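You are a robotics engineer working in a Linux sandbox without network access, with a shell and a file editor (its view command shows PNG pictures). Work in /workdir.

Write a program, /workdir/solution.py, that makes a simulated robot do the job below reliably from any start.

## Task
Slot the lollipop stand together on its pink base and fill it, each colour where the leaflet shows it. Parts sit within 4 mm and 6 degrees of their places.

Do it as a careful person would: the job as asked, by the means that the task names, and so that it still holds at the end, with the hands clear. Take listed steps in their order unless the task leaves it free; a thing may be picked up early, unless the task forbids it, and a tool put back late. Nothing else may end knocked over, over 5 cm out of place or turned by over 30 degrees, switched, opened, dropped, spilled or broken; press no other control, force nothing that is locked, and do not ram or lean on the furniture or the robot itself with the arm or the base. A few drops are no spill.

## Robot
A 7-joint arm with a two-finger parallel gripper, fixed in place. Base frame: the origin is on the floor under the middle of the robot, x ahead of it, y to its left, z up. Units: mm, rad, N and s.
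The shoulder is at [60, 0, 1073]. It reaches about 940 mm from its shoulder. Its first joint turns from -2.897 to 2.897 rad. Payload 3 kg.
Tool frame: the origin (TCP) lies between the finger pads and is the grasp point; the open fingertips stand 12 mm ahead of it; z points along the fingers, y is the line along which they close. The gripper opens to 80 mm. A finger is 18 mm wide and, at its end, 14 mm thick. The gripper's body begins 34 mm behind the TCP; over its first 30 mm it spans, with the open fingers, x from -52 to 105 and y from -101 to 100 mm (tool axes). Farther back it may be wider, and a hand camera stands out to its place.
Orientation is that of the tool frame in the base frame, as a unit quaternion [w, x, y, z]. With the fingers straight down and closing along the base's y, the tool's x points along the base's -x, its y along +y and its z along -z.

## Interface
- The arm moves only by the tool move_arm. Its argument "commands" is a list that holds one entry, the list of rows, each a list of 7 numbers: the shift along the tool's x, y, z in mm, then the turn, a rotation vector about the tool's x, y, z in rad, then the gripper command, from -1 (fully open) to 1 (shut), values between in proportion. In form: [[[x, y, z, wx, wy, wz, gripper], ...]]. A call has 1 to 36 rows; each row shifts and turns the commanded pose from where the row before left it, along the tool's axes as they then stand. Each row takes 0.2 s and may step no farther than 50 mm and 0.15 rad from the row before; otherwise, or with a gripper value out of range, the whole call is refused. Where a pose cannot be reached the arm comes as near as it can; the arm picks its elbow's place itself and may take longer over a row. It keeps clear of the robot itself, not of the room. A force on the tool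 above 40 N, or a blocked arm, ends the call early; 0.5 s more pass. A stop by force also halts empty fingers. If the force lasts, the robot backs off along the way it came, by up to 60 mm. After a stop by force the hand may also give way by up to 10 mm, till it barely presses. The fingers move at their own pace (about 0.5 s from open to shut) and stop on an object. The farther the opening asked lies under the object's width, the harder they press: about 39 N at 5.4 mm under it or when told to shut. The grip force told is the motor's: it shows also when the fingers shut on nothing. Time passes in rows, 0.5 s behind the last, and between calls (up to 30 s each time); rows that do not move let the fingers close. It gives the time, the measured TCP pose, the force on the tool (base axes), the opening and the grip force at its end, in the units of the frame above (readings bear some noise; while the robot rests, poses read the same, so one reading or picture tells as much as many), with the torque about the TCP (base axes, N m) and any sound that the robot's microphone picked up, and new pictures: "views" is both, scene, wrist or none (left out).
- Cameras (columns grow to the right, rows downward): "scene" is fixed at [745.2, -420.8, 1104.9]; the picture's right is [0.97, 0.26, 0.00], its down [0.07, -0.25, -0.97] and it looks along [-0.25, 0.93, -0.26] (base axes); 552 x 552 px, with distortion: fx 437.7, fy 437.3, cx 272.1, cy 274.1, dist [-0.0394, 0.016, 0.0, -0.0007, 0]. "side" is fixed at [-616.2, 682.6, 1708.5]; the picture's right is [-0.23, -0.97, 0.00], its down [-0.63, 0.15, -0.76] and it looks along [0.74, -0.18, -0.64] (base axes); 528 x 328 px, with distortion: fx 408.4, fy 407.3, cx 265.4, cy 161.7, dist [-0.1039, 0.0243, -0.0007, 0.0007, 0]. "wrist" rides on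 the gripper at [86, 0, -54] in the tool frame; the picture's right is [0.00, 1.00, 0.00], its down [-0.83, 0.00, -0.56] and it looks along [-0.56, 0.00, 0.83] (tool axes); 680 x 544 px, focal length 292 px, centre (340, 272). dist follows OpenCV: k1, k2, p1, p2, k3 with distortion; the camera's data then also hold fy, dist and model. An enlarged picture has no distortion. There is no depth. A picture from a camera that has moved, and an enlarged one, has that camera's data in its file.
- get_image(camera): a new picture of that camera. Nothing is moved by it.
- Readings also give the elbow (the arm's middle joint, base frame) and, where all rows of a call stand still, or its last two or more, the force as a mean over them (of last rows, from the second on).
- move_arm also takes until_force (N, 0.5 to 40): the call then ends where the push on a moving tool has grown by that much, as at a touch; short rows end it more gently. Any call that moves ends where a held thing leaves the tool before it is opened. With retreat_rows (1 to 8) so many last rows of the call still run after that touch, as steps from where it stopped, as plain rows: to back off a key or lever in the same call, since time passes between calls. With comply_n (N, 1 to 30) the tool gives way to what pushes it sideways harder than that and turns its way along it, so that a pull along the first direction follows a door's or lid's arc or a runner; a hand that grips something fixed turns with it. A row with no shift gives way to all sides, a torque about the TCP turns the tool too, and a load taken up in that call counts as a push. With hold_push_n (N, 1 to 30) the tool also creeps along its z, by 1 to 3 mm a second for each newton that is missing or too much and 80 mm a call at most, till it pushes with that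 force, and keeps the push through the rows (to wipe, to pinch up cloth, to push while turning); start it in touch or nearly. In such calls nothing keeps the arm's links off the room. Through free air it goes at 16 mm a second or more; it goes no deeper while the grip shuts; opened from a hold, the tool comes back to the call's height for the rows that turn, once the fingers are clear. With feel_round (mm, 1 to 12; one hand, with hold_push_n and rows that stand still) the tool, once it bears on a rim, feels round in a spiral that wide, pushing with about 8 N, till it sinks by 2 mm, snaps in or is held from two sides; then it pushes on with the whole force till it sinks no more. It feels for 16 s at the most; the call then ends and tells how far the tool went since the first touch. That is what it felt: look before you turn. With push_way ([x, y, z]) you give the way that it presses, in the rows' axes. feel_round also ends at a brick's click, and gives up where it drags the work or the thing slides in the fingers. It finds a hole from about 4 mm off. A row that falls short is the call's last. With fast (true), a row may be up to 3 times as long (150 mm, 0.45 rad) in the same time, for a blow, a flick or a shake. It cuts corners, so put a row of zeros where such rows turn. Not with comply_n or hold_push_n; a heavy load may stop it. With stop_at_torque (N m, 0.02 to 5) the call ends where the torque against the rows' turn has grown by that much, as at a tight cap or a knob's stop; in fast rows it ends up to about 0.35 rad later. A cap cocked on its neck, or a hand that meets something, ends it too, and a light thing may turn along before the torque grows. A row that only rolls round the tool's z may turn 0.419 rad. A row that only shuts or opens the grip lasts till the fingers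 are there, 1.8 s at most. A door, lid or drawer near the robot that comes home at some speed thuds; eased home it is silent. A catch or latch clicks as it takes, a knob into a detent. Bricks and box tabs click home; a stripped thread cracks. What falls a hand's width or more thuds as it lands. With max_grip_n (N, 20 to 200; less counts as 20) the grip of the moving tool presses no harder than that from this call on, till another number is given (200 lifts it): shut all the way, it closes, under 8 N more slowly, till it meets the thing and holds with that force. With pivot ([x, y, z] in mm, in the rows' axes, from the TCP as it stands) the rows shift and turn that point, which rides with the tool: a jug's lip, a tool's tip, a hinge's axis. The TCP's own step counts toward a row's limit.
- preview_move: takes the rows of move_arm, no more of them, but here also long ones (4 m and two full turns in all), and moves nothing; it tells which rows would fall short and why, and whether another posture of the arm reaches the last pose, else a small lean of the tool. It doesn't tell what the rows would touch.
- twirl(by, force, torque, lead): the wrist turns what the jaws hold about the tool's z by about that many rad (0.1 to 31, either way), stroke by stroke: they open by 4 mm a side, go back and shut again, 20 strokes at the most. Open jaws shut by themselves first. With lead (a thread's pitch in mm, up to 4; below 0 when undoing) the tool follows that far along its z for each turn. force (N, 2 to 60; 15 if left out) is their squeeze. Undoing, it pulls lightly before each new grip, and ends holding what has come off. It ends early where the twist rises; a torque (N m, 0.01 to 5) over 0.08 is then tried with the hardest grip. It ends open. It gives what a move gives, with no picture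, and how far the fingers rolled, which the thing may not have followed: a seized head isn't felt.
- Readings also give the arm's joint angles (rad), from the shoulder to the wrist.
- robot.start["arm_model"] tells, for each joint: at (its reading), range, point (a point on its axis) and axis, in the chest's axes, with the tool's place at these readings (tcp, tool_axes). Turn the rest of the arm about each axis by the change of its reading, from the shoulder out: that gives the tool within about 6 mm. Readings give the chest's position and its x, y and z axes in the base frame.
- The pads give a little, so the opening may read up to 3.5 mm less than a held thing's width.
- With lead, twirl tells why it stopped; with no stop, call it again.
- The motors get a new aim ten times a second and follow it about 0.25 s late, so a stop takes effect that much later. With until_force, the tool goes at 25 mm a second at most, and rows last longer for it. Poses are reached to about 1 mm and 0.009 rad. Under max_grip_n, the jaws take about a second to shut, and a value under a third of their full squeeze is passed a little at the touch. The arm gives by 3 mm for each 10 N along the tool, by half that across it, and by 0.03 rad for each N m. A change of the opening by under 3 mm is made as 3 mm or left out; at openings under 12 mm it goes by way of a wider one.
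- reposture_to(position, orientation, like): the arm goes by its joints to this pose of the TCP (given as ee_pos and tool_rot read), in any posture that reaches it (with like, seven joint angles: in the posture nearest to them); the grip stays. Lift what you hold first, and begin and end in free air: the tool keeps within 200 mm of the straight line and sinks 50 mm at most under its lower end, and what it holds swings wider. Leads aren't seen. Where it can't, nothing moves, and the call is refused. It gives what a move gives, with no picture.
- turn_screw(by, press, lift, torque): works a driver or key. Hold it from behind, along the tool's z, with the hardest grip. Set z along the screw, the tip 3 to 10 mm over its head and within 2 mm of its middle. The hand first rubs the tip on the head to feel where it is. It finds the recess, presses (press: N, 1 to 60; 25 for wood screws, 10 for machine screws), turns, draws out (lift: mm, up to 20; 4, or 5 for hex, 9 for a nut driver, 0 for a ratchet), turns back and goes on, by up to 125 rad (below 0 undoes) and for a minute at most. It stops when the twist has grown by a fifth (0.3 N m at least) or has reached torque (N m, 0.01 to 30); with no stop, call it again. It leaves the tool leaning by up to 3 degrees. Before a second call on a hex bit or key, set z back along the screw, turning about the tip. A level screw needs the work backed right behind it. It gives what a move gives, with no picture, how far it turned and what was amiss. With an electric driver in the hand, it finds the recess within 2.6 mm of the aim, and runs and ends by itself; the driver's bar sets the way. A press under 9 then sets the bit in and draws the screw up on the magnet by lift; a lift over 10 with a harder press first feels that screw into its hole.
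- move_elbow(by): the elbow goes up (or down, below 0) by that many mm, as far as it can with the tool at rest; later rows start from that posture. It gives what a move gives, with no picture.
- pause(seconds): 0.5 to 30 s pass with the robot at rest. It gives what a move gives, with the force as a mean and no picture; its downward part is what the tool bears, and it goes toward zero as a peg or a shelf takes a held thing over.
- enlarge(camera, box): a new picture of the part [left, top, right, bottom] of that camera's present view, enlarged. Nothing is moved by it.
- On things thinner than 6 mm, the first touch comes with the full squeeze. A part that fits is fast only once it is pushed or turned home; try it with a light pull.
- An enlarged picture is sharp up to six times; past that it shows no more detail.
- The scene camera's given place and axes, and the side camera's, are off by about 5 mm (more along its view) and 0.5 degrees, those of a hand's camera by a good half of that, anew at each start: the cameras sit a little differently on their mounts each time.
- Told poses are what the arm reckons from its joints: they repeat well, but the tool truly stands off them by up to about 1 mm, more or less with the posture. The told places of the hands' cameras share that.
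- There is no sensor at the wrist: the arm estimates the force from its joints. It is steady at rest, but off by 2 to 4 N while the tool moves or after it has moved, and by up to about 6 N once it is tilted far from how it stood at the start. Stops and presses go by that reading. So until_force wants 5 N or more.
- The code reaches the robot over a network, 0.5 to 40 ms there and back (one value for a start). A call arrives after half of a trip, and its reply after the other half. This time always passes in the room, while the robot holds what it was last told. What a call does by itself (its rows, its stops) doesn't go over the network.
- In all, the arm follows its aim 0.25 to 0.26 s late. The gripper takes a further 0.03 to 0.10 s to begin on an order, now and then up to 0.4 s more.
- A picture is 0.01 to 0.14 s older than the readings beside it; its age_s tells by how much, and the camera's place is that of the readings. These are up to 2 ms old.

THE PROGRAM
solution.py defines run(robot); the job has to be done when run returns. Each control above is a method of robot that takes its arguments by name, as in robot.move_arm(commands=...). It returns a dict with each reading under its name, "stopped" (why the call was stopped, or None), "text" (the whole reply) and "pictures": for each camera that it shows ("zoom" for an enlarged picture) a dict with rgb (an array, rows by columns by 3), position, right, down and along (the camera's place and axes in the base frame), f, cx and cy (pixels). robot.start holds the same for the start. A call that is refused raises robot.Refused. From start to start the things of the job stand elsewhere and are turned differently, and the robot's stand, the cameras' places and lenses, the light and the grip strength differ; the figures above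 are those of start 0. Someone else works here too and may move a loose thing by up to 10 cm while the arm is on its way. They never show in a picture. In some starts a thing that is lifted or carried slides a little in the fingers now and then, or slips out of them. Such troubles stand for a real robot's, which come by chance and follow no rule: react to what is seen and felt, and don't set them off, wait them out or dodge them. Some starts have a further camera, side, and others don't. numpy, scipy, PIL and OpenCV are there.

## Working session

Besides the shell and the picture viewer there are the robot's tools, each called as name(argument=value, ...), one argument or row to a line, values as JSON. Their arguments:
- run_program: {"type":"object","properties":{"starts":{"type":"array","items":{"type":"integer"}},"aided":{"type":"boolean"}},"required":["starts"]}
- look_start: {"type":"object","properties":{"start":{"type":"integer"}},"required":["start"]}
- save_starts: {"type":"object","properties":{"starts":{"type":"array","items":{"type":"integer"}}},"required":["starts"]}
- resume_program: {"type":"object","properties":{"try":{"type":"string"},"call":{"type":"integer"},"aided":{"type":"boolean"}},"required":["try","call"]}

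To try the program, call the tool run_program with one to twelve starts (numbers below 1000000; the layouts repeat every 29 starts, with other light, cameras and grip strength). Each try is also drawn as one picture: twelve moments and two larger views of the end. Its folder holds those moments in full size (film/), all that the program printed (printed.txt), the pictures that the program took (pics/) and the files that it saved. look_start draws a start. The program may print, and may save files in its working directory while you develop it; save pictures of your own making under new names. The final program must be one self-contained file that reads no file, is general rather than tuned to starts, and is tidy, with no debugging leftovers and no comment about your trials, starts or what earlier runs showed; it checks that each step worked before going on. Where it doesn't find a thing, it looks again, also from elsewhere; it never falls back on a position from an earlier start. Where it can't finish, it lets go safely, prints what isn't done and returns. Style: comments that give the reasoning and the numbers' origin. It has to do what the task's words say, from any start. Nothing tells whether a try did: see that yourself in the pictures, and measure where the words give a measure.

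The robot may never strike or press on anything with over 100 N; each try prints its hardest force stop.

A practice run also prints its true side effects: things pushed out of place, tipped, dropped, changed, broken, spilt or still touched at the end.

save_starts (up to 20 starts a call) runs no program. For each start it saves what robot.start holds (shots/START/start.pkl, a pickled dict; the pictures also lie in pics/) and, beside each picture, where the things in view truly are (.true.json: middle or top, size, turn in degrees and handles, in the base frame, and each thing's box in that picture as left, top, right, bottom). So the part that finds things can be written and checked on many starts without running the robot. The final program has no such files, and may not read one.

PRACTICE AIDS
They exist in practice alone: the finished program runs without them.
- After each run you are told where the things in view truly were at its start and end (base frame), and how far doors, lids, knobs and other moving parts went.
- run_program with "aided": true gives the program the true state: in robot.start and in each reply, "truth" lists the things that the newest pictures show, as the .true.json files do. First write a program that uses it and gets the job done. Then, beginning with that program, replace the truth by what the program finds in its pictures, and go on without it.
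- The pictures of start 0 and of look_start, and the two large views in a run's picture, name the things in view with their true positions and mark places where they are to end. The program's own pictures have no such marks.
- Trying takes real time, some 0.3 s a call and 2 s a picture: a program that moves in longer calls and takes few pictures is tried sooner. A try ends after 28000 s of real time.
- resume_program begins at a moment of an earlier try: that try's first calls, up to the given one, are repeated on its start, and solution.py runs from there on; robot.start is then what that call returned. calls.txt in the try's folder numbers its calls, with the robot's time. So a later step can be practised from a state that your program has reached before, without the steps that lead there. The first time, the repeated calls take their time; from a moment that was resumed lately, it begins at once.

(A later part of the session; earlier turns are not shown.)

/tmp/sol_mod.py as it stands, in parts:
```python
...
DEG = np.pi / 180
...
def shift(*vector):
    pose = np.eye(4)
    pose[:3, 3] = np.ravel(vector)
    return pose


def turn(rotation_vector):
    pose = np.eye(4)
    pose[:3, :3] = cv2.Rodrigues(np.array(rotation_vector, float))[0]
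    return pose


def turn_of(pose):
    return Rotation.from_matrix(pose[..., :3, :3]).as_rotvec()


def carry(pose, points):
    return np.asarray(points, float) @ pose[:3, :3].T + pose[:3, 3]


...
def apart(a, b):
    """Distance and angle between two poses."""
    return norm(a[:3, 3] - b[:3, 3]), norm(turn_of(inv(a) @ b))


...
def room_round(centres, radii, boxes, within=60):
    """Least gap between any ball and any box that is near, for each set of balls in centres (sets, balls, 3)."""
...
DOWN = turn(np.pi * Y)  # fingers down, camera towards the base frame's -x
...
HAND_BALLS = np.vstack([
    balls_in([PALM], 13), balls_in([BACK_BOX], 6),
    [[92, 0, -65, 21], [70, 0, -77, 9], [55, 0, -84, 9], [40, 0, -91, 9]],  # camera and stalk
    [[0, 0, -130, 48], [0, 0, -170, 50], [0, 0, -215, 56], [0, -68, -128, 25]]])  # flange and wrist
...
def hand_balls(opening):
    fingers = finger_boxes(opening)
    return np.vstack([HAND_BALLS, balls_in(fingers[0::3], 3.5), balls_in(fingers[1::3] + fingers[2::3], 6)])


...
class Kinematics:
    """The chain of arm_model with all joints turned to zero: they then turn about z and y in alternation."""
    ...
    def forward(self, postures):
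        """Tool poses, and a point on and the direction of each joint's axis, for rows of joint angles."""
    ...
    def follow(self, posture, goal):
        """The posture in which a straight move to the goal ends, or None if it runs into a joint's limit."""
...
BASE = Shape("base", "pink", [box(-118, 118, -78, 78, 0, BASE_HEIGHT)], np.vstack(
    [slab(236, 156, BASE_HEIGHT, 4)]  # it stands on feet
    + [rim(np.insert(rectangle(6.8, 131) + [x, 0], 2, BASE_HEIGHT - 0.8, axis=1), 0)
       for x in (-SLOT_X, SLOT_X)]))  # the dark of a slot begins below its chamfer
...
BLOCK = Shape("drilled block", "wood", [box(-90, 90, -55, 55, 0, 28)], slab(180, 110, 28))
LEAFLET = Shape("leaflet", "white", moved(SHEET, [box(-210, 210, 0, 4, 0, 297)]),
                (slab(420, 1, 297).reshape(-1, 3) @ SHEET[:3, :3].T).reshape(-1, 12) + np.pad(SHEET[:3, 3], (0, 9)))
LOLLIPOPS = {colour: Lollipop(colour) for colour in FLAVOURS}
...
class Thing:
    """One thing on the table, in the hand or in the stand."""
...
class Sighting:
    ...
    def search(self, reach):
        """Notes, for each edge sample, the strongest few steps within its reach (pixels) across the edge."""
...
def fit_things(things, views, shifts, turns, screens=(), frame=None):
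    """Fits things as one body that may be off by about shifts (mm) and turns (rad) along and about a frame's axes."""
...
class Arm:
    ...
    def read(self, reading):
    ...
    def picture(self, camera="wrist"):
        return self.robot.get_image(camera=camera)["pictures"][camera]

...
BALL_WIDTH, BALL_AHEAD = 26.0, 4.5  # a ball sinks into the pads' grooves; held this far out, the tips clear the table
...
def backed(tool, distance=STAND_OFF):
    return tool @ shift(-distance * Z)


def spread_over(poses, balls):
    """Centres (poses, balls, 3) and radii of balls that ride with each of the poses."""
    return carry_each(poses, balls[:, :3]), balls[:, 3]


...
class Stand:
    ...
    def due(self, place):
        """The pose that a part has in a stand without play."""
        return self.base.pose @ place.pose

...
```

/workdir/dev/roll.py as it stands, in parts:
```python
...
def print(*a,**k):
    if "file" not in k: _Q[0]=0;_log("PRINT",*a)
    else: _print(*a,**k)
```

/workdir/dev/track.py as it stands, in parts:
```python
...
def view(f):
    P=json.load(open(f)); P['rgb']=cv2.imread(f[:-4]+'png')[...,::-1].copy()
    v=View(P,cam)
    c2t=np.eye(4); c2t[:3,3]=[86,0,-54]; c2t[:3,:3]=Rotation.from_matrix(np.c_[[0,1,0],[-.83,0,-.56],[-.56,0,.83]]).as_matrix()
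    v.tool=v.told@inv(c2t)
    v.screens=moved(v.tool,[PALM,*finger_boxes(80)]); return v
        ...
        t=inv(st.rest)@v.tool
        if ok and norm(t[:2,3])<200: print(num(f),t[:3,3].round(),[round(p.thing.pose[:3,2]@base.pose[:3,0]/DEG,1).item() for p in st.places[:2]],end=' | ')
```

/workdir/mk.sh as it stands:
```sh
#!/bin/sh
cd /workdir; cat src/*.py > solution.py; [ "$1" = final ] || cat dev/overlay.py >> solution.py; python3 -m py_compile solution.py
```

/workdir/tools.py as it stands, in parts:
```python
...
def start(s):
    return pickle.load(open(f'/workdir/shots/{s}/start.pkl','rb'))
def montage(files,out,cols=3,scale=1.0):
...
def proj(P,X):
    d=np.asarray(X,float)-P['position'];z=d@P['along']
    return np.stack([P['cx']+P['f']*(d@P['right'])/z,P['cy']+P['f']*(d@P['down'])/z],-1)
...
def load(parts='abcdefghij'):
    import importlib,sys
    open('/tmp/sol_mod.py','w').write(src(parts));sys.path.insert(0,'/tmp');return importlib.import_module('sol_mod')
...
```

```bash
cd /workdir && python3 - <<'E'
from tools import *
import cv2
num=lambda f:int(f.split('/')[-1].split('_')[0])
fs=[f for f in sorted(glob.glob('runs/054_start4024/pics/*_wrist.json'),key=num) if 690<=num(f)<=813]
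ims=[]
for f in fs:
    j=json.load(open(f)); print(num(f),np.round(j['position']),np.round(j['along'],2),np.round(j['right'],2))
    if num(f) in (697,770,776,780,793,800):
        im=cv2.imread(f[:-4]+'png'); cv2.putText(im,str(num(f)),(5,30),0,1,(0,255,255),2); ims.append(im)
montage(ims,'v/m.png',3,0.7)
E
```

```text
690 [504. 218. 855.] [-0.19  0.95 -0.23] [-0.98 -0.2  -0.  ]
697 [515. 184. 905.] [-0.2   0.94 -0.27] [-0.98 -0.2   0.04]
702 [641.  52. 902.] [-0.03  0.01 -1.  ] [ 0.28  0.96 -0.  ]
704 [619.  59. 870.] [-0.03  0.01 -1.  ] [ 0.28  0.96 -0.  ]
711 [ 602.  204. 1174.] [ 0.1  -0.38 -0.92] [ 0.97  0.26 -0.  ]
715 [ 609.   48. 1192.] [ 0.09  0.01 -1.  ] [-0.09  1.    0.  ]
718 [ 630. -105. 1174.] [ 0.04  0.38 -0.92] [-1.    0.09 -0.  ]
723 [633.  42. 901.] [-0.03  0.01 -1.  ] [ 0.46  0.89 -0.  ]
725 [612.  53. 870.] [-0.03  0.01 -1.  ] [ 0.46  0.89 -0.  ]
734 [ 597.  194. 1174.] [ 0.1  -0.37 -0.92] [0.97 0.24 0.  ]
738 [ 601.   39. 1192.] [ 0.1   0.01 -1.  ] [-0.07  1.   -0.  ]
742 [ 619. -115. 1174.] [ 0.04  0.38 -0.92] [-1.   0.1 -0. ]
748 [617.  -8. 902.] [-0.02  0.02 -1.  ] [0.55 0.83 0.  ]
750 [597.   5. 870.] [-0.02  0.02 -1.  ] [0.55 0.83 0.  ]
755 [587.  12. 904.] [-0.02  0.02 -1.  ] [0.56 0.83 0.  ]
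770 [342. 334. 897.] [ 0.96  0.23 -0.19] [-0.23  0.97  0.  ]
776 [368. 311. 859.] [0.89 0.4  0.21] [-0.34  0.9  -0.28]
780 [366. 312. 832.] [0.89 0.4  0.2 ] [-0.34  0.89 -0.29]
784 [367. 314. 829.] [0.89 0.4  0.23] [-0.34  0.9  -0.28]
788 [366. 311. 831.] [0.89 0.41 0.2 ] [-0.34  0.89 -0.29]
793 [368. 313. 811.] [0.89 0.41 0.2 ] [-0.34  0.89 -0.29]
800 [314. 300. 837.] [0.89 0.41 0.18] [-0.35  0.89 -0.3 ]
813 [ 284.  465. 1174.] [ 0.33 -0.21 -0.92] [0.55 0.84 0.  ]
```

View /workdir/v/m.png

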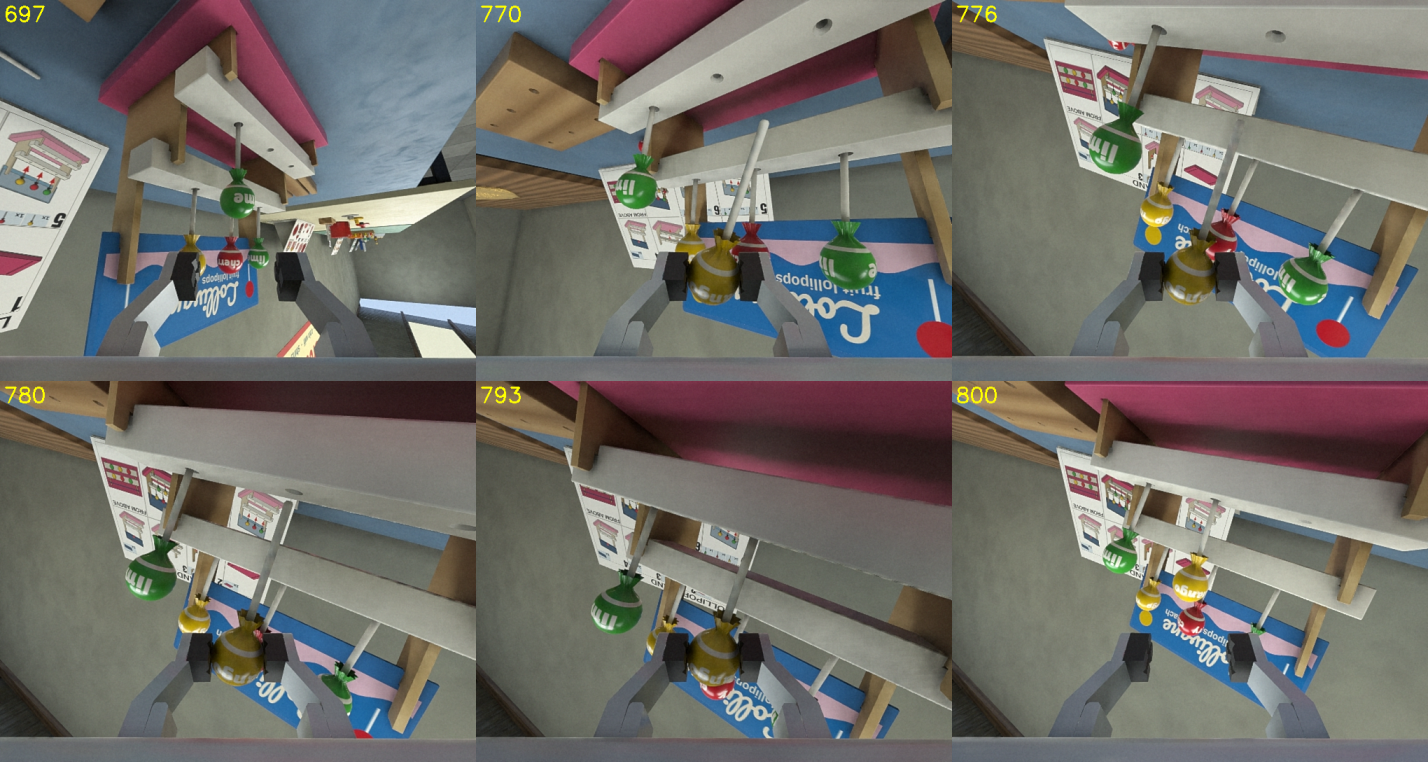

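```bash
cd /workdir && sed -i 's/if ok and norm(t\[:2,3\])<200:/if ok and norm(t[:2,3])<float(sys.argv[9]):/' dev/track.py && OMP_NUM_THREADS=1 python3 dev/track.py 054_start4024 471 387 -43 496 429 697 770 2000 | tail -1; echo; python3 - <<'E'
from tools import *
import cv2
ims=[]
for n in (711,718,734,742,755,770):
    im=cv2.imread(f'runs/054_start4024/pics/{n}_wrist.png'); cv2.putText(im,str(n),(5,30),0,1,(0,255,255),2); ims.append(im)
montage(ims,'v/m.png',3,0.7)
# map picture numbers to calls
num=lambda f:int(f.split('/')[-1].split('_')[0])
ps=sorted(num(f) for f in glob.glob('runs/054_start4024/pics/*.json') if num(f)>0)
L=[l.split() for l in open('runs/054_start4024/calls.txt')]
k=0;out=[]
for l in L:
    if l[-1] in('get_image','enlarge'): l.append('P%d'%ps[k]);k+=1
    if k and 690<=ps[k-1]<776: out.append(' '.join([l[0],l[1],l[-1][:6]]))
print(' | '.join(out))
E
```

```text
697 [ 89. -59. 178.] [-0.0, 0.1] | 711 [284. -84. 364.] [0.0, 0.3] | 715 [ 366. -118.  363.] [0.1, 0.1] | 718 [ 407. -195.  363.] [0.0, 0.2] | 734 [286. -96. 364.] [0.0, 0.2] | 738 [ 367. -130.  363.] [0.1, 0.1] | 742 [ 407. -209.  363.] [0.1, 0.1] | 770 [ -2. -44. 180.] [-0.0, -3.5] | 
637 1036.6 P690 | 638 1036.7 P691 | 639 1036.7 P692 | 640 1038.5 move_a | 641 1039.9 move_a | 642 1040.8 move_a | 643 1043.1 move_a | 644 1043.1 P697 | 645 1045.1 move_a | 646 1047.5 move_a | 647 1049.8 move_a | 648 1052.5 move_a | 649 1052.5 P702 | 650 1054.9 move_a | 651 1054.9 P704 | 652 1056.5 move_a | 653 1057.6 move_a | 654 1059.2 move_a | 655 1060.7 move_a | 656 1062.7 move_a | 657 1064.6 move_a | 658 1064.6 P711 | 659 1067.0 move_a | 660 1069.3 move_a | 661 1070.5 repost | 662 1070.5 P715 | 663 1072.9 move_a | 664 1075.2 move_a | 665 1075.2 P718 | 666 1081.6 move_a | 667 1084.5 move_a | 668 1087.2 move_a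 | 669 1087.2 P723 | 670 1089.7 move_a | 671 1089.7 P725 | 672 1091.3 move_a | 673 1092.4 move_a | 674 1093.8 move_a | 675 1095.1 move_a | 676 1098.3 move_a | 677 1100.2 move_a | 678 1101.6 repost | 679 1103.5 move_a | 680 1103.6 P734 | 681 1106.5 move_a | 682 1108.2 repost | 683 1109.9 move_a | 684 1109.9 P738 | 685 1112.3 move_a | 686 1113.6 repost | 687 1116.0 move_a | 688 1116.0 P742 | 689 1123.3 move_a | 690 1125.7 move_a | 691 1128.0 move_a | 692 1129.5 repost | 693 1131.8 move_a | 694 1131.8 P748 | 695 1134.2 move_a | 696 1134.2 P750 | 697 1135.8 move_a | 698 1137.0 move_a | 699 1139.1 move_a | 700 1139.1 P755 | 701 1139.2 P756 | 702 1139.2 P757 | 703 1141.2 move_a | 704 1144.3 move_a | 705 1145.6 repost | 706 1148.7 move_a | 707 1150.1 repost | 708 1153.2 move_a | 709 1154.6 repost | 710 1158.4 move_a | 711 1161.6 repost | 712 1164.8 move_a | 713 1166.7 move_a | 714 1168.2 move_a | 715 1168.2 P770 | 716 1171.6 P771 | 717 1171.6 P772 | 718 1173.9 move_a | 719 1175.3 repost | 720 1176.8 move_a
```

View /workdir/v/m.png

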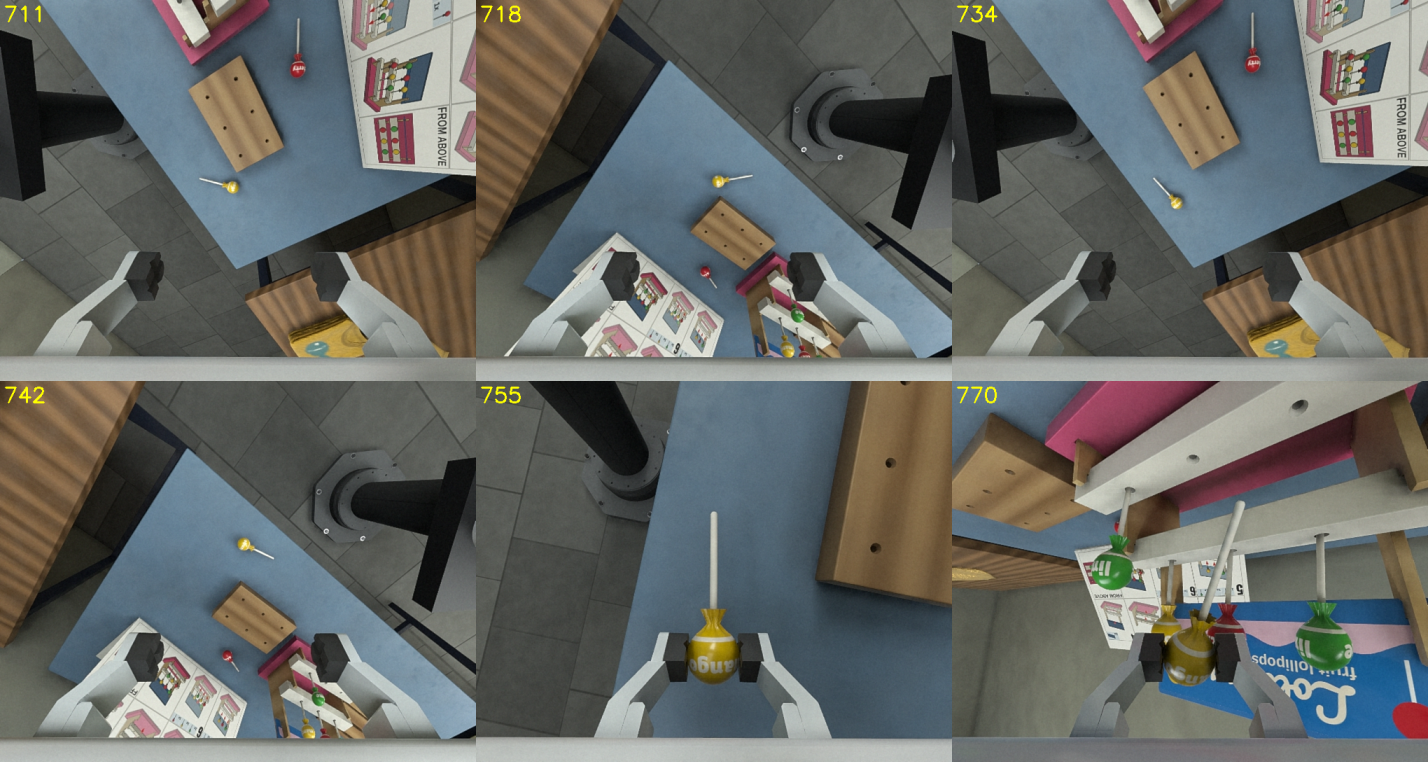

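```bash
cd /workdir && cat > solution.py <<'E'
def run(robot):
    s = robot.start
    print(s["joint angles"], s["ee_pos"], s["tool_rot"], s["stopped"])
    r = robot.get_image(camera="scene")
    print([(t["name"], t.get("centre"), t.get("tilt")) for t in r["truth"] if "side" in t["name"] or "header" in t["name"]])
    robot.get_image(camera="wrist")
    raise SystemExit("probe only")
E
cat src/b_kinematics.py
```

```text
# ---------------------------------------------------------------------------------------------------------------------
# The arm's build
# ---------------------------------------------------------------------------------------------------------------------

DOWN = turn(np.pi * Y)  # fingers down, camera towards the base frame's -x

# The hand in the tool frame, from its data sheet and from enlarged pictures of it.
PALM = box(-19, 19, -102, 104, -127, -34)
BACK_BOX = box(-52, -30, -16, 16, -80, -43)
HAND_BALLS = np.vstack([
    balls_in([PALM], 13), balls_in([BACK_BOX], 6),
    [[92, 0, -65, 21], [70, 0, -77, 9], [55, 0, -84, 9], [40, 0, -91, 9]],  # camera and stalk
    [[0, 0, -130, 48], [0, 0, -170, 50], [0, 0, -215, 56], [0, -68, -128, 25]]])  # flange and wrist


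def finger_boxes(opening):
    inner = opening / 2
    return [b for s in (1, -1) for b in (box(-9, 9, s * inner, s * (inner + 14), -6, 12),
                                         box(-10, 10, s * (inner + 9), s * (inner + 20), -14, -6),
                                         box(-11, 11, s * (inner + 12), s * (inner + 26), -36, -14))]


@functools.lru_cache
def hand_balls(opening):
    fingers = finger_boxes(opening)
    return np.vstack([HAND_BALLS, balls_in(fingers[0::3], 3.5), balls_in(fingers[1::3] + fingers[2::3], 6)])


def about(axis, angles):
    """Rotation matrices about the y (1) or z (2) axis."""
    i, j = (axis + 1) % 3, (axis + 2) % 3
    matrices = np.zeros(np.shape(angles) + (3, 3))
    matrices[..., axis, axis] = 1
    matrices[..., i, i] = matrices[..., j, j] = np.cos(angles)
    matrices[..., j, i] = np.sin(angles)
    matrices[..., i, j] = -np.sin(angles)
    return matrices


class Kinematics:
    """The chain of arm_model with all joints turned to zero: they then turn about z and y in alternation."""
    AXES = (2, 1, 2, 1, 2, 1, 2)
    UPPER_ARM, FOREARM, WRIST = np.array([82.5, 0, 316]), np.array([-82.5, 0, 384]), np.array([-88.0, 0, 207])
    STRAIGHT_ELBOW = np.arctan2(82.5, 316) + np.arctan2(82.5, 384)

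    def __init__(self, start):
        self.shoulder = np.add(start["chest position"], start["arm_model"]["point"][0])
        self.low, self.high = np.array(start["arm_model"]["range"], float).T
        self.low[3] = self.STRAIGHT_ELBOW + 0.1  # a straight arm can no longer correct outwards
        self.failed = []  # postures in which the present step has gone wrong

    def forward(self, postures):
        """Tool poses, and a point on and the direction of each joint's axis, for rows of joint angles."""
        postures = np.atleast_2d(postures)
        links = {2: self.UPPER_ARM, 3: self.FOREARM, 5: self.WRIST}
        frame, point = np.eye(3), np.tile(self.shoulder, (len(postures), 1))
        points, axes = [], []
        for joint, axis in enumerate(self.AXES):
            frame = frame @ about(axis, postures[:, joint])
            points.append(point)
            axes.append(frame[:, :, axis])
            if joint in links:
                point = point + frame @ links[joint]
        tools = np.tile(np.eye(4), (len(postures), 1, 1))
        tools[:, :3, :3], tools[:, :3, 3] = frame, point
        return tools, np.stack(points, 1), np.stack(axes, 1)

    def slack(self, postures):
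        return np.minimum(postures - self.low, self.high - postures).min(-1)

    def postures(self, tool):
        """All postures that reach a tool pose, in closed form for each of many angles of the last joint."""
        q7 = np.arange(self.low[6], self.high[6], 0.04)
        frame6 = tool[:3, :3] @ about(2, -q7)
        wrist = tool[:3, 3] - frame6 @ self.WRIST - self.shoulder
        upper, fore = norm(self.UPPER_ARM), norm(self.FOREARM)
        bend = ((wrist ** 2).sum(1) - upper ** 2 - fore ** 2) / (2 * upper * fore)
        q4 = self.STRAIGHT_ELBOW + np.arccos(np.clip(bend, -1, 1))
        # The line from shoulder to wrist is known in the forearm's frame and in the hand's: joints 5 and 6 join them.
        line4 = about(1, -q4) @ self.UPPER_ARM + self.FOREARM
        line6 = np.einsum("nji,nj->ni", frame6, wrist)
        share = line4[:, 2] / np.maximum(np.hypot(line6[:, 0], line6[:, 2]), 1e-9)
        keep = np.repeat(np.flatnonzero((np.abs(bend) < 1) & (np.abs(share) < 1)), 2)
        q7, q4, frame6, line4, line6, share = (a[keep] for a in (q7, q4, frame6, line4, line6, share))
        q6 = np.arccos(share) * (-1.0) ** np.arange(len(keep)) - np.arctan2(line6[:, 0], line6[:, 2])
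        line5 = np.einsum("nij,nj->ni", about(1, q6), line6)
        q5 = heading(line4.T) - heading(line5.T)
        frame3 = frame6 @ about(1, -q6) @ about(2, -q5) @ about(1, -q4)
        q1, q2 = heading(frame3[:, :, 2].T), np.arccos(np.clip(frame3[:, 2, 2], -1, 1))
        q3 = np.arctan2(frame3[:, 2, 1], -frame3[:, 2, 0])
        postures = np.vstack([np.c_[q1, q2, q3, q4, q5, q6, q7], np.c_[q1 + np.pi, -q2, q3 + np.pi, q4, q5, q6, q7]])
        postures = (postures - self.low) % (2 * np.pi) + self.low
        return postures[self.slack(postures) > 0.08]

    def jacobians(self, postures):
        """Tool poses, and how they follow the joints; shifts are in units of 300 mm, to weigh about like turns."""
        tools, points, axes = self.forward(postures)
        shifts = np.cross(axes, tools[:, None, :3, 3] - points) / 300
        return tools, np.concatenate([shifts, axes], 2).transpose(0, 2, 1)

    def follow(self, posture, goal):
        """The posture in which a straight move to the goal ends, or None if it runs into a joint's limit."""
        for _ in range(60):
            (tool,), (jacobian,) = self.jacobians(posture)
            error = np.r_[(goal[:3, 3] - tool[:3, 3]) / 300, turn_of(goal @ inv(tool))]
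            if norm(error) < 2e-4:
                return posture
            error *= min(1, 0.08 / norm(error))
            posture = posture + jacobian.T @ np.linalg.solve(jacobian @ jacobian.T + 1e-3 * np.eye(6), error)
            if self.slack(posture) < 0.02:
                break
        return None

    def bend_to(self, postures, points):
        """Nearby postures that put the TCP at the points, with the tool not turned by much."""
        weights, firsts, first_tools = np.array([1, 1, 1, 0.15, 0.15, 0.15]), postures, self.forward(postures)[0]
        for _ in range(20):
            tools, jacobians = self.jacobians(postures)
            errors = np.c_[(points - tools[:, :3, 3]) / 300, turn_of(first_tools @ inv(tools))] * weights
            weighted = (jacobians * weights[:, None]).transpose(0, 2, 1)
            steps = np.linalg.solve(weighted @ weighted.transpose(0, 2, 1) + 0.03 * np.eye(7),
                                    weighted @ errors[..., None] + 0.005 * (firsts - postures)[..., None])[..., 0]
            steps *= 0.2 / np.maximum(norm(steps, axis=1, keepdims=True), 0.2)
            postures = np.clip(postures + steps, self.low + 0.12, self.high - 0.12)
        return postures

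    def strain(self, postures):
        """A cost that grows near joint limits, singular postures and failed ones, and as the elbow sinks or swings."""
        near_limit = np.maximum(0, 1 - np.minimum(postures - self.low, self.high - postures) / 0.4)
        agility = np.linalg.svd(self.jacobians(postures)[1], compute_uv=False)[:, -1]
        elbow_height = self.forward(postures)[1][:, 3, 2] - self.shoulder[2]
        return (3 * (near_limit ** 2).sum(1) + 6 * np.maximum(0, 1 - agility / 0.2) ** 2
                + (330 - elbow_height) / 300 + 0.25 * postures[:, 2] ** 2
                + sum(1.5 * np.exp(-2 * ((postures - failed) ** 2).sum(1)) for failed in self.failed))

    def arm_balls(self, postures):
        """Tool poses, and balls round elbow, forearm and wrist, whose motor stands out along joint 6."""
        tools, points, axes = self.forward(postures)
        elbow, wrist = points[:, 3], points[:, 4]
        centres = [elbow, wrist, wrist + 70 * axes[:, 5], wrist - 70 * axes[:, 5]]
        centres += [wrist - back * axes[:, 4] for back in (90, 180, 270, 360)]
        return tools, np.stack(centres, 1), np.array([105, 62, 60, 60, 85, 75, 70, 70.0])
```

resume_program(
  try="054_start4024",
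  call=710,
  aided=true,
)

```text
start 4024: the program crashed; ended at 1157 s after 2 calls; force stops 0; side effects: none; picture: runs/055_start4024/film.png
truly, at the start (base frame, mm): stand base middle [471.0, 387.0, 752.0], turned -43.0 degrees; stepped side middle [292.0, 638.0, 833.0], turned -49.0 degrees; stepped side middle [378.0, 607.0, 833.0], turned 131.0 degrees; drilled rail middle [176.0, 516.0, 751.0], turned 119.0 degrees; drilled rail middle [339.0, 276.0, 751.0], turned 147.0 degrees; header card middle [286.0, 579.0, 792.0], turned -49.0 degrees; red lollipop middle [735.0, 87.0, 748.0], turned -30.0 degrees; yellow lollipop middle [611.0, 52.0, 748.0], turned 91.0 degrees; green lollipop middle [478.0, 163.0, 748.0], turned -28.0 degrees; green lollipop middle [701.0, 129.0, 748.0], turned -33.0 degrees; red lollipop middle [740.0, 193.0, 749.0], turned 135.0 degrees; yellow lollipop middle [663.0, 286.0, 748.0], turned -122.0 degrees; panel holder middle [319.0, 608.0, 753.0], turned -49.0 degrees; drilled block middle [608.0, 184.0, 754.0], turned -45.0 degrees
truly, at the end (base frame, mm): stand base middle [471.0, 387.0, 752.0], turned -43.0 degrees; stepped side middle [403.0, 449.0, 837.0], turned 47.0 degrees; stepped side middle [538.0, 324.0, 837.0], turned 47.0 degrees; drilled rail middle [475.0, 391.0, 841.0], turned 137.0 degrees; drilled rail middle [442.0, 355.0, 796.0], turned -43.0 degrees; header card middle [503.0, 422.0, 934.0], turned 137.0 degrees; red lollipop middle [681.0, 275.0, 749.0], turned 80.0 degrees; yellow lollipop middle [564.0, 53.0, 749.0], turned 91.0 degrees; green lollipop middle [436.0, 432.0, 881.0], turned 127.0 degrees; green lollipop middle [481.0, 319.0, 836.0], turned -123.0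 degrees; red lollipop middle [662.0, 344.0, 749.0], turned -175.0 degrees; yellow lollipop middle [512.0, 354.0, 881.0], turned 121.0 degrees; drilled block middle [608.0, 184.0, 754.0], turned -45.0 degrees; leaflet middle [852.0, 386.0, 873.0], turned -54.0 degrees
[1.147, -0.15, -0.538, 2.492, -1.801, 0.588, -2.562] [515.9, 275.6, 1028.0] [0.343, 0.627, 0.616, 0.333] None
[('stepped side', [403.0, 449.0, 837.0], 0), ('stepped side', [538.0, 324.0, 837.0], 0), ('header card', [503.0, 422.0, 934.0], 0)]
probe only
```

resume_program(
  try="054_start4024",
  call=711,
  aided=true,
)

```text
start 4024: the program crashed; ended at 1160 s after 2 calls; force stops 0; side effects: none; picture: runs/056_start4024/film.png
truly, at the start (base frame, mm): stand base middle [471.0, 387.0, 752.0], turned -43.0 degrees; stepped side middle [292.0, 638.0, 833.0], turned -49.0 degrees; stepped side middle [378.0, 607.0, 833.0], turned 131.0 degrees; drilled rail middle [176.0, 516.0, 751.0], turned 119.0 degrees; drilled rail middle [339.0, 276.0, 751.0], turned 147.0 degrees; header card middle [286.0, 579.0, 792.0], turned -49.0 degrees; red lollipop middle [735.0, 87.0, 748.0], turned -30.0 degrees; yellow lollipop middle [611.0, 52.0, 748.0], turned 91.0 degrees; green lollipop middle [478.0, 163.0, 748.0], turned -28.0 degrees; green lollipop middle [701.0, 129.0, 748.0], turned -33.0 degrees; red lollipop middle [740.0, 193.0, 749.0], turned 135.0 degrees; yellow lollipop middle [663.0, 286.0, 748.0], turned -122.0 degrees; panel holder middle [319.0, 608.0, 753.0], turned -49.0 degrees; drilled block middle [608.0, 184.0, 754.0], turned -45.0 degrees
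truly, at the end (base frame, mm): stand base middle [471.0, 387.0, 752.0], turned -43.0 degrees; stepped side middle [403.0, 449.0, 837.0], turned 47.0 degrees; stepped side middle [538.0, 324.0, 837.0], turned 47.0 degrees; drilled rail middle [475.0, 391.0, 841.0], turned 137.0 degrees; drilled rail middle [442.0, 355.0, 796.0], turned -43.0 degrees; header card middle [503.0, 422.0, 934.0], turned 137.0 degrees; red lollipop middle [681.0, 275.0, 749.0], turned 80.0 degrees; yellow lollipop middle [564.0, 53.0, 749.0], turned 91.0 degrees; green lollipop middle [436.0, 432.0, 881.0], turned 127.0 degrees; green lollipop middle [481.0, 319.0, 836.0], turned -123.0 degrees; red lollipop middle [662.0, 344.0, 749.0], turned -175.0 degrees; yellow lollipop middle [512.0, 354.0, 881.0], turned 121.0 degrees; drilled block middle [608.0, 184.0, 754.0], turned -45.0 degrees; leaflet middle [852.0, 386.0, 873.0], turned -54.0 degrees
[2.19, 0.775, -1.792, 2.377, -1.801, -0.175, -2.114] [516.0, 275.7, 1028.6] [0.341, 0.628, 0.615, 0.334] None
[('stepped side', [403.0, 449.0, 837.0], 0), ('stepped side', [538.0, 324.0, 837.0], 0), ('header card', [503.0, 422.0, 934.0], 0)]
probe only
```

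```bash
cd /workdir && ./mk.sh final
```

```text
(no output)
```

```bash
cd /workdir && cat > /tmp/t.py <<'E'
import sys; sys.path.insert(0,'/workdir')
from tools import *
M=load()
from sol_mod import *
np.set_printoptions(precision=0,suppress=True)
K=Kinematics(start(0))
a=np.array([1.147,-0.15,-0.538,2.492,-1.801,0.588,-2.562]); b=np.array([2.19,0.775,-1.792,2.377,-1.801,-0.175,-2.114])
d=np.array([516,275.6,1028])-K.forward(a)[0][0][:3,3]; print(d); K.shoulder=K.shoulder+d
base=Thing(BASE,shift(471,387,740)@turn(-43*DEG*Z)); st=Stand(base,(['green','red','yellow'],['red','yellow','green']))
hold=inv(backed(DOWN@turn(-44*DEG*Y),BALL_AHEAD))
for t in K.forward(np.linspace(a,b,11))[0]:
    L=t@hold
    rs={p.name[:9]+p.name[-9:-5]:(room_round(*spread_over([L],LOLLIPOPS['red'].balls),Thing(p.shape,st.due(p)).boxes)[0],room_round(*spread_over([t],hand_balls(26)),Thing(p.shape,st.due(p)).boxes)[0]) for p in st.places[:9]}
    k=min(rs,key=lambda k:min(rs[k]))
    print(carry(inv(base.pose),t[:3,3]),carry(inv(base.pose)@L,-77*Z),k,np.array(rs[k]))
E
python3 /tmp/t.py; grep -h "repost" runs/04[3-6]*/log.txt | wc -l; grep -h repost runs/04[3-6]*/log.txt | shuf -n 12 --random-source=solution.py | cut -c1-130; cat runs/05[234]*/calls.txt | grep -c reposture
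```

```text
[ 0. -0.  0.]
[109. -51. 288.] [111.  22. 255.] header caader [28. 84.]
[106. -53. 247.] [105.  18. 210.] header caader [27. 59.]
[105. -58. 213.] [103.  12. 172.] right sidight [21. 81.]
[108. -64. 187.] [106.   4. 144.] right sidight [29. 73.]
[113. -70. 171.] [111.  -3. 126.] back railback [13. 70.]
[120. -74. 165.] [119.  -8. 119.] back railback [12. 70.]
[126. -75. 170.] [127.  -8. 124.] back railback [21. 74.]
[131. -72. 185.] [132.  -5. 141.] yellow loback [67. 32.]
[130. -66. 210.] [133.   3. 169.] right sidight [47. 81.]
[124. -58. 245.] [126.  13. 208.] header caader [38. 58.]
[109. -50. 289.] [110.  23. 256.] header caader [28. 85.]
29
  569 c390 REFUSED reposture_to it found no way there; nothing moved
  664 c445    repost [-7.6  0.   7.7 -0.1 -0.6  0.   0.5] [ 16.1   0.1  -9.   21.1 -23.6  -2.1 -35.3]
  398 c250    repost [ 4.9 -1.  -7.1  0.1  3.6 -0.9 -1.8] [  5.6   5.9   7.4  12.9  -5.8  14.7 -12.3]
  451 c290    repost [ 9.2  0.5 -9.   0.3  2.6 -1.6 -1.5] [  7.    2.2   2.1  25.1 -11.5   5.7  -3.1]
  949 c660    repost [-7.4  0.6  7.1  0.1  0.8 -0.2 -0.6] [ 17.9  -1.1 -11.7  20.3  -3.2  11.9 -13.3]
  780 c439    repost [ -7.7  -1.8   7.2   3.6 -20.6  -4.3  18.5] [ 19.    3.7 -10.   22.1  23.5   0.3 -19.5]
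  526 c371    repost [ 7.3  1.2 -7.2  0.2  4.9 -0.9 -3.4] [ 3.8  4.7  0.6 21.3 -4.7  9.3 -4.8]
  604 c416    repost [ 10.8   7.8 -12.1   0.7   6.2  -5.7  -3.1] [ 14.1  -2.4  -7.5  24.8 -14.6   9.3 -17.2]
  265 c165    repost [-7.4  0.4  8.4  0.  -5.  -0.1  3.1] [ 14.3   5.2  -3.1  17.7   2.9  10.2 -15.1]
  622 c420    repost [ 5.3  0.2 -4.7  0.2  7.7 -0.3 -5.8] [  6.1   4.2   1.   20.8  -5.5   1.8 -15.4]
  556 c362    repost [-4.8  2.4  4.6 -0.7 -7.1  1.7  4.9] [ 2.3  3.3  5.7 22.7 -2.9  1.9  1.2]
  780 c440 REFUSED reposture_to it found no way there; nothing moved
848
```

```bash
cd /workdir && cat > /tmp/t.py <<'E'
import sys,re; sys.path.insert(0,'/workdir')
from tools import *
M=load()
from sol_mod import *
np.set_printoptions(precision=1,suppress=True,linewidth=200)
K=Kinematics(start(0))
rows=[]
for f in sorted(glob.glob('/workdir/runs/0[34]*/log.txt')):
    for l in open(f):
        m=re.search(r'repost \[(.*?)\] \[(.*?)\]',l)
        if m:
            d,q=(np.array(g.split(),float)/10 for g in m.groups()); rows.append((f.split('/')[-2],q+d,q))
def stray(a,b):
    pts=spread_over(K.forward([a,(a+b)/2,b])[0],HAND_BALLS)[0]
    pts=np.concatenate([pts,K.forward([a,(a+b)/2,b])[0][:,None,:3,3]],1)
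    return norm(pts[1]-(pts[0]+pts[2])/2,axis=1).max()
out=[]
for n,a,b in rows:
    ta,tb=K.forward([a,b])[0]; s=stray(a,b); c=int(np.ceil(np.sqrt(s/8))); ch=inv(ta)@tb
    qs=[a]
    for k in range(1,c+1):
        sh=k/c; g=ta@shift(sh*ch[:3,3])@turn(sh*turn_of(ch))
        q=K.follow(qs[-1]+(b-qs[-1])/(c-k+1),g); qs.append(qs[-1] if q is None else q)
    ss=max(stray(x,y) for x,y in zip(qs,qs[1:]))
    out.append((s,ss,apart(ta,tb)[0]))
    if ss>20: print(n,'apart %.0f stray %.0f steps %d -> %.0f'%(apart(ta,tb)[0],s,c,ss),a,b)
o=np.array(out); print(len(o),'stray pct',np.percentile(o[:,0],[10,25,50,75,90,100]),'stepped',np.percentile(o[:,1],[10,25,50,75,90,100]))
E
python3 /tmp/t.py; ls -d runs/0[34]*/log.txt | wc -l
```

```text
032_start30 apart 4 stray 68 steps 3 -> 69 [ 1.6 -0.4 -1.1  3.  -0.8  0.2 -1. ] [ 1.2  0.1 -0.7  2.6 -2.4 -0.4  0.9]
032_start30 apart 3 stray 43 steps 3 -> 44 [ 1.4 -0.5 -0.4  2.9 -1.1  0.1 -2.2] [ 0.4 -0.4  0.6  2.6 -2.1 -0.4 -1. ]
034_start53 apart 2 stray 84 steps 4 -> 55 [ 1.  -0.2 -0.6  2.5 -1.5  0.3 -3.5] [ 1.9  0.6 -1.8  2.2 -2.  -0.4 -2.5]
034_start53 apart 3 stray 84 steps 4 -> 77 [ 2.7  0.4 -2.   2.6 -1.1  0.2 -1.9] [ 1.7 -0.2 -0.8  2.6 -1.5  0.6 -1.8]
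034_start70 apart 3 stray 110 steps 4 -> 25 [ 1.2 -0.  -0.6  2.4 -0.8  0.6  1.8] [ 2.3  0.7 -1.6  2.4  0.6  0.5  0.8]
034_start82 apart 3 stray 88 steps 4 -> 57 [ 0.8 -0.2 -0.5  2.5 -1.4  0.2 -3.5] [ 1.9  0.6 -1.8  2.2 -2.1 -0.5 -2.5]
036_start20 apart 2 stray 113 steps 4 -> 85 [ 2.2 -0.3 -1.1  1.8 -0.5  1.4 -1.2] [ 2.4  0.9 -2.   1.8  0.6  1.5 -2. ]
036_start20 apart 1 stray 61 steps 3 -> 54 [-0.9 -0.3  1.8  1.9  0.2  1.1 -1.5] [ 0.   0.1  1.   1.9 -0.2  1.1 -1.1]
039_start20 apart 5 stray 83 steps 4 -> 28 [-1.   0.6  1.7  2.5  1.1  1.2  0. ] [-0.1 -0.1  0.6  2.4  1.4  1.7 -0.1]
043_start109 apart 1 stray 75 steps 4 -> 78 [ 1.1  0.2 -0.3  2.6  0.3 -0.4 -0.1] [ 1.9  0.4 -1.   2.2  2.4  0.  -1.9]
043_start111 apart 3 stray 76 steps 4 -> 76 [ 2.9  0.2 -2.5  2.5 -1.4  0.2 -3.7] [ 2.   0.6 -1.7  2.2 -2.1 -0.4 -2.6]
043_start111 apart 1 stray 130 steps 5 -> 108 [ 2.5  0.5 -2.   2.5 -0.8  0.4 -2. ] [ 1.4 -0.2 -0.8  2.5 -1.5  0.9 -1.7]
043_start53 apart 4 stray 84 steps 4 -> 76 [ 2.8  0.4 -1.9  2.6 -1.1  0.2 -2. ] [ 1.7 -0.2 -0.8  2.6 -1.5  0.6 -1.8]
114 stray pct [  2.6   5.8  13.3  25.1  59.7 130.2] stepped [  2.3   3.7   5.7   7.5  26.7 108.4]
91
```

```bash
cd /workdir && python3 - <<'E'
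s=open('dev/track.py').read()
s=s[:s.index('st=Stand(')]+'''
shape={'L':LEAFLET,'B':BLOCK}[sys.argv[9]]; x,y,a=map(float,sys.argv[10:13])
pose=shift(x,y,740)@turn(a*DEG*Z)@shift(0,-96*(shape is LEAFLET),0)
for f in fs:
    if n0<=num(f)<=n1:
        v=view(f); t=Thing(shape,pose); r=fit_things([t],[v],(8,8,.3),(.001,.001,.03),[])
        if r.samples>60 and r.support>.5: print(num(f),v.tool[:3,3].round().astype(int).tolist(),(Thing(shape,r.pose).middle-t.middle)[:2].round().astype(int).tolist(),end=' | ')
'''
open('dev/track2.py','w').write(s)
E
OMP_NUM_THREADS=1 python3 dev/track2.py 053_start4018 436 566 44 402 601 0 700 L 820 387 -48 | tail -1 | tr -d ' '
```

```text
0[96,493,993][-9,-5]|2[96,492,993][-9,-6]|6[350,386,1104][-10,-4]|7[350,386,1104][-10,-4]|12[540,55,1104][-11,-4]|15[471,254,1104][-11,-4]|17[326,404,1105][-10,-4]|25[345,581,1103][-10,-4]|28[408,527,1104][-10,-3]|32[482,490,1104][-11,-5]|81[454,444,1104][-11,-4]|86[530,400,1104][-10,-3]|89[561,318,1104][-11,-4]|101[602,332,1103][-10,-3]|105[688,288,1104][-10,-5]|125[467,465,1104][-10,-5]|128[544,423,1104][-10,-3]|146[602,333,1104][-10,-3]|149[688,288,1104][-10,-4]|295[373,572,1030][-9,-5]|297[373,572,997][-10,-6]|299[372,573,959][-11,-6]|304[373,573,1019][-10,-5]|356[551,436,848][-10,-5]|542[357,600,1103][-9,-4]|548[497,510,1105][-11,-5]|554[478,606,978][-10,-4]|561[478,606,978][-10,-5]|573[357,599,1104][-10,-5]|579[495,509,1105][-11,-5]|
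```

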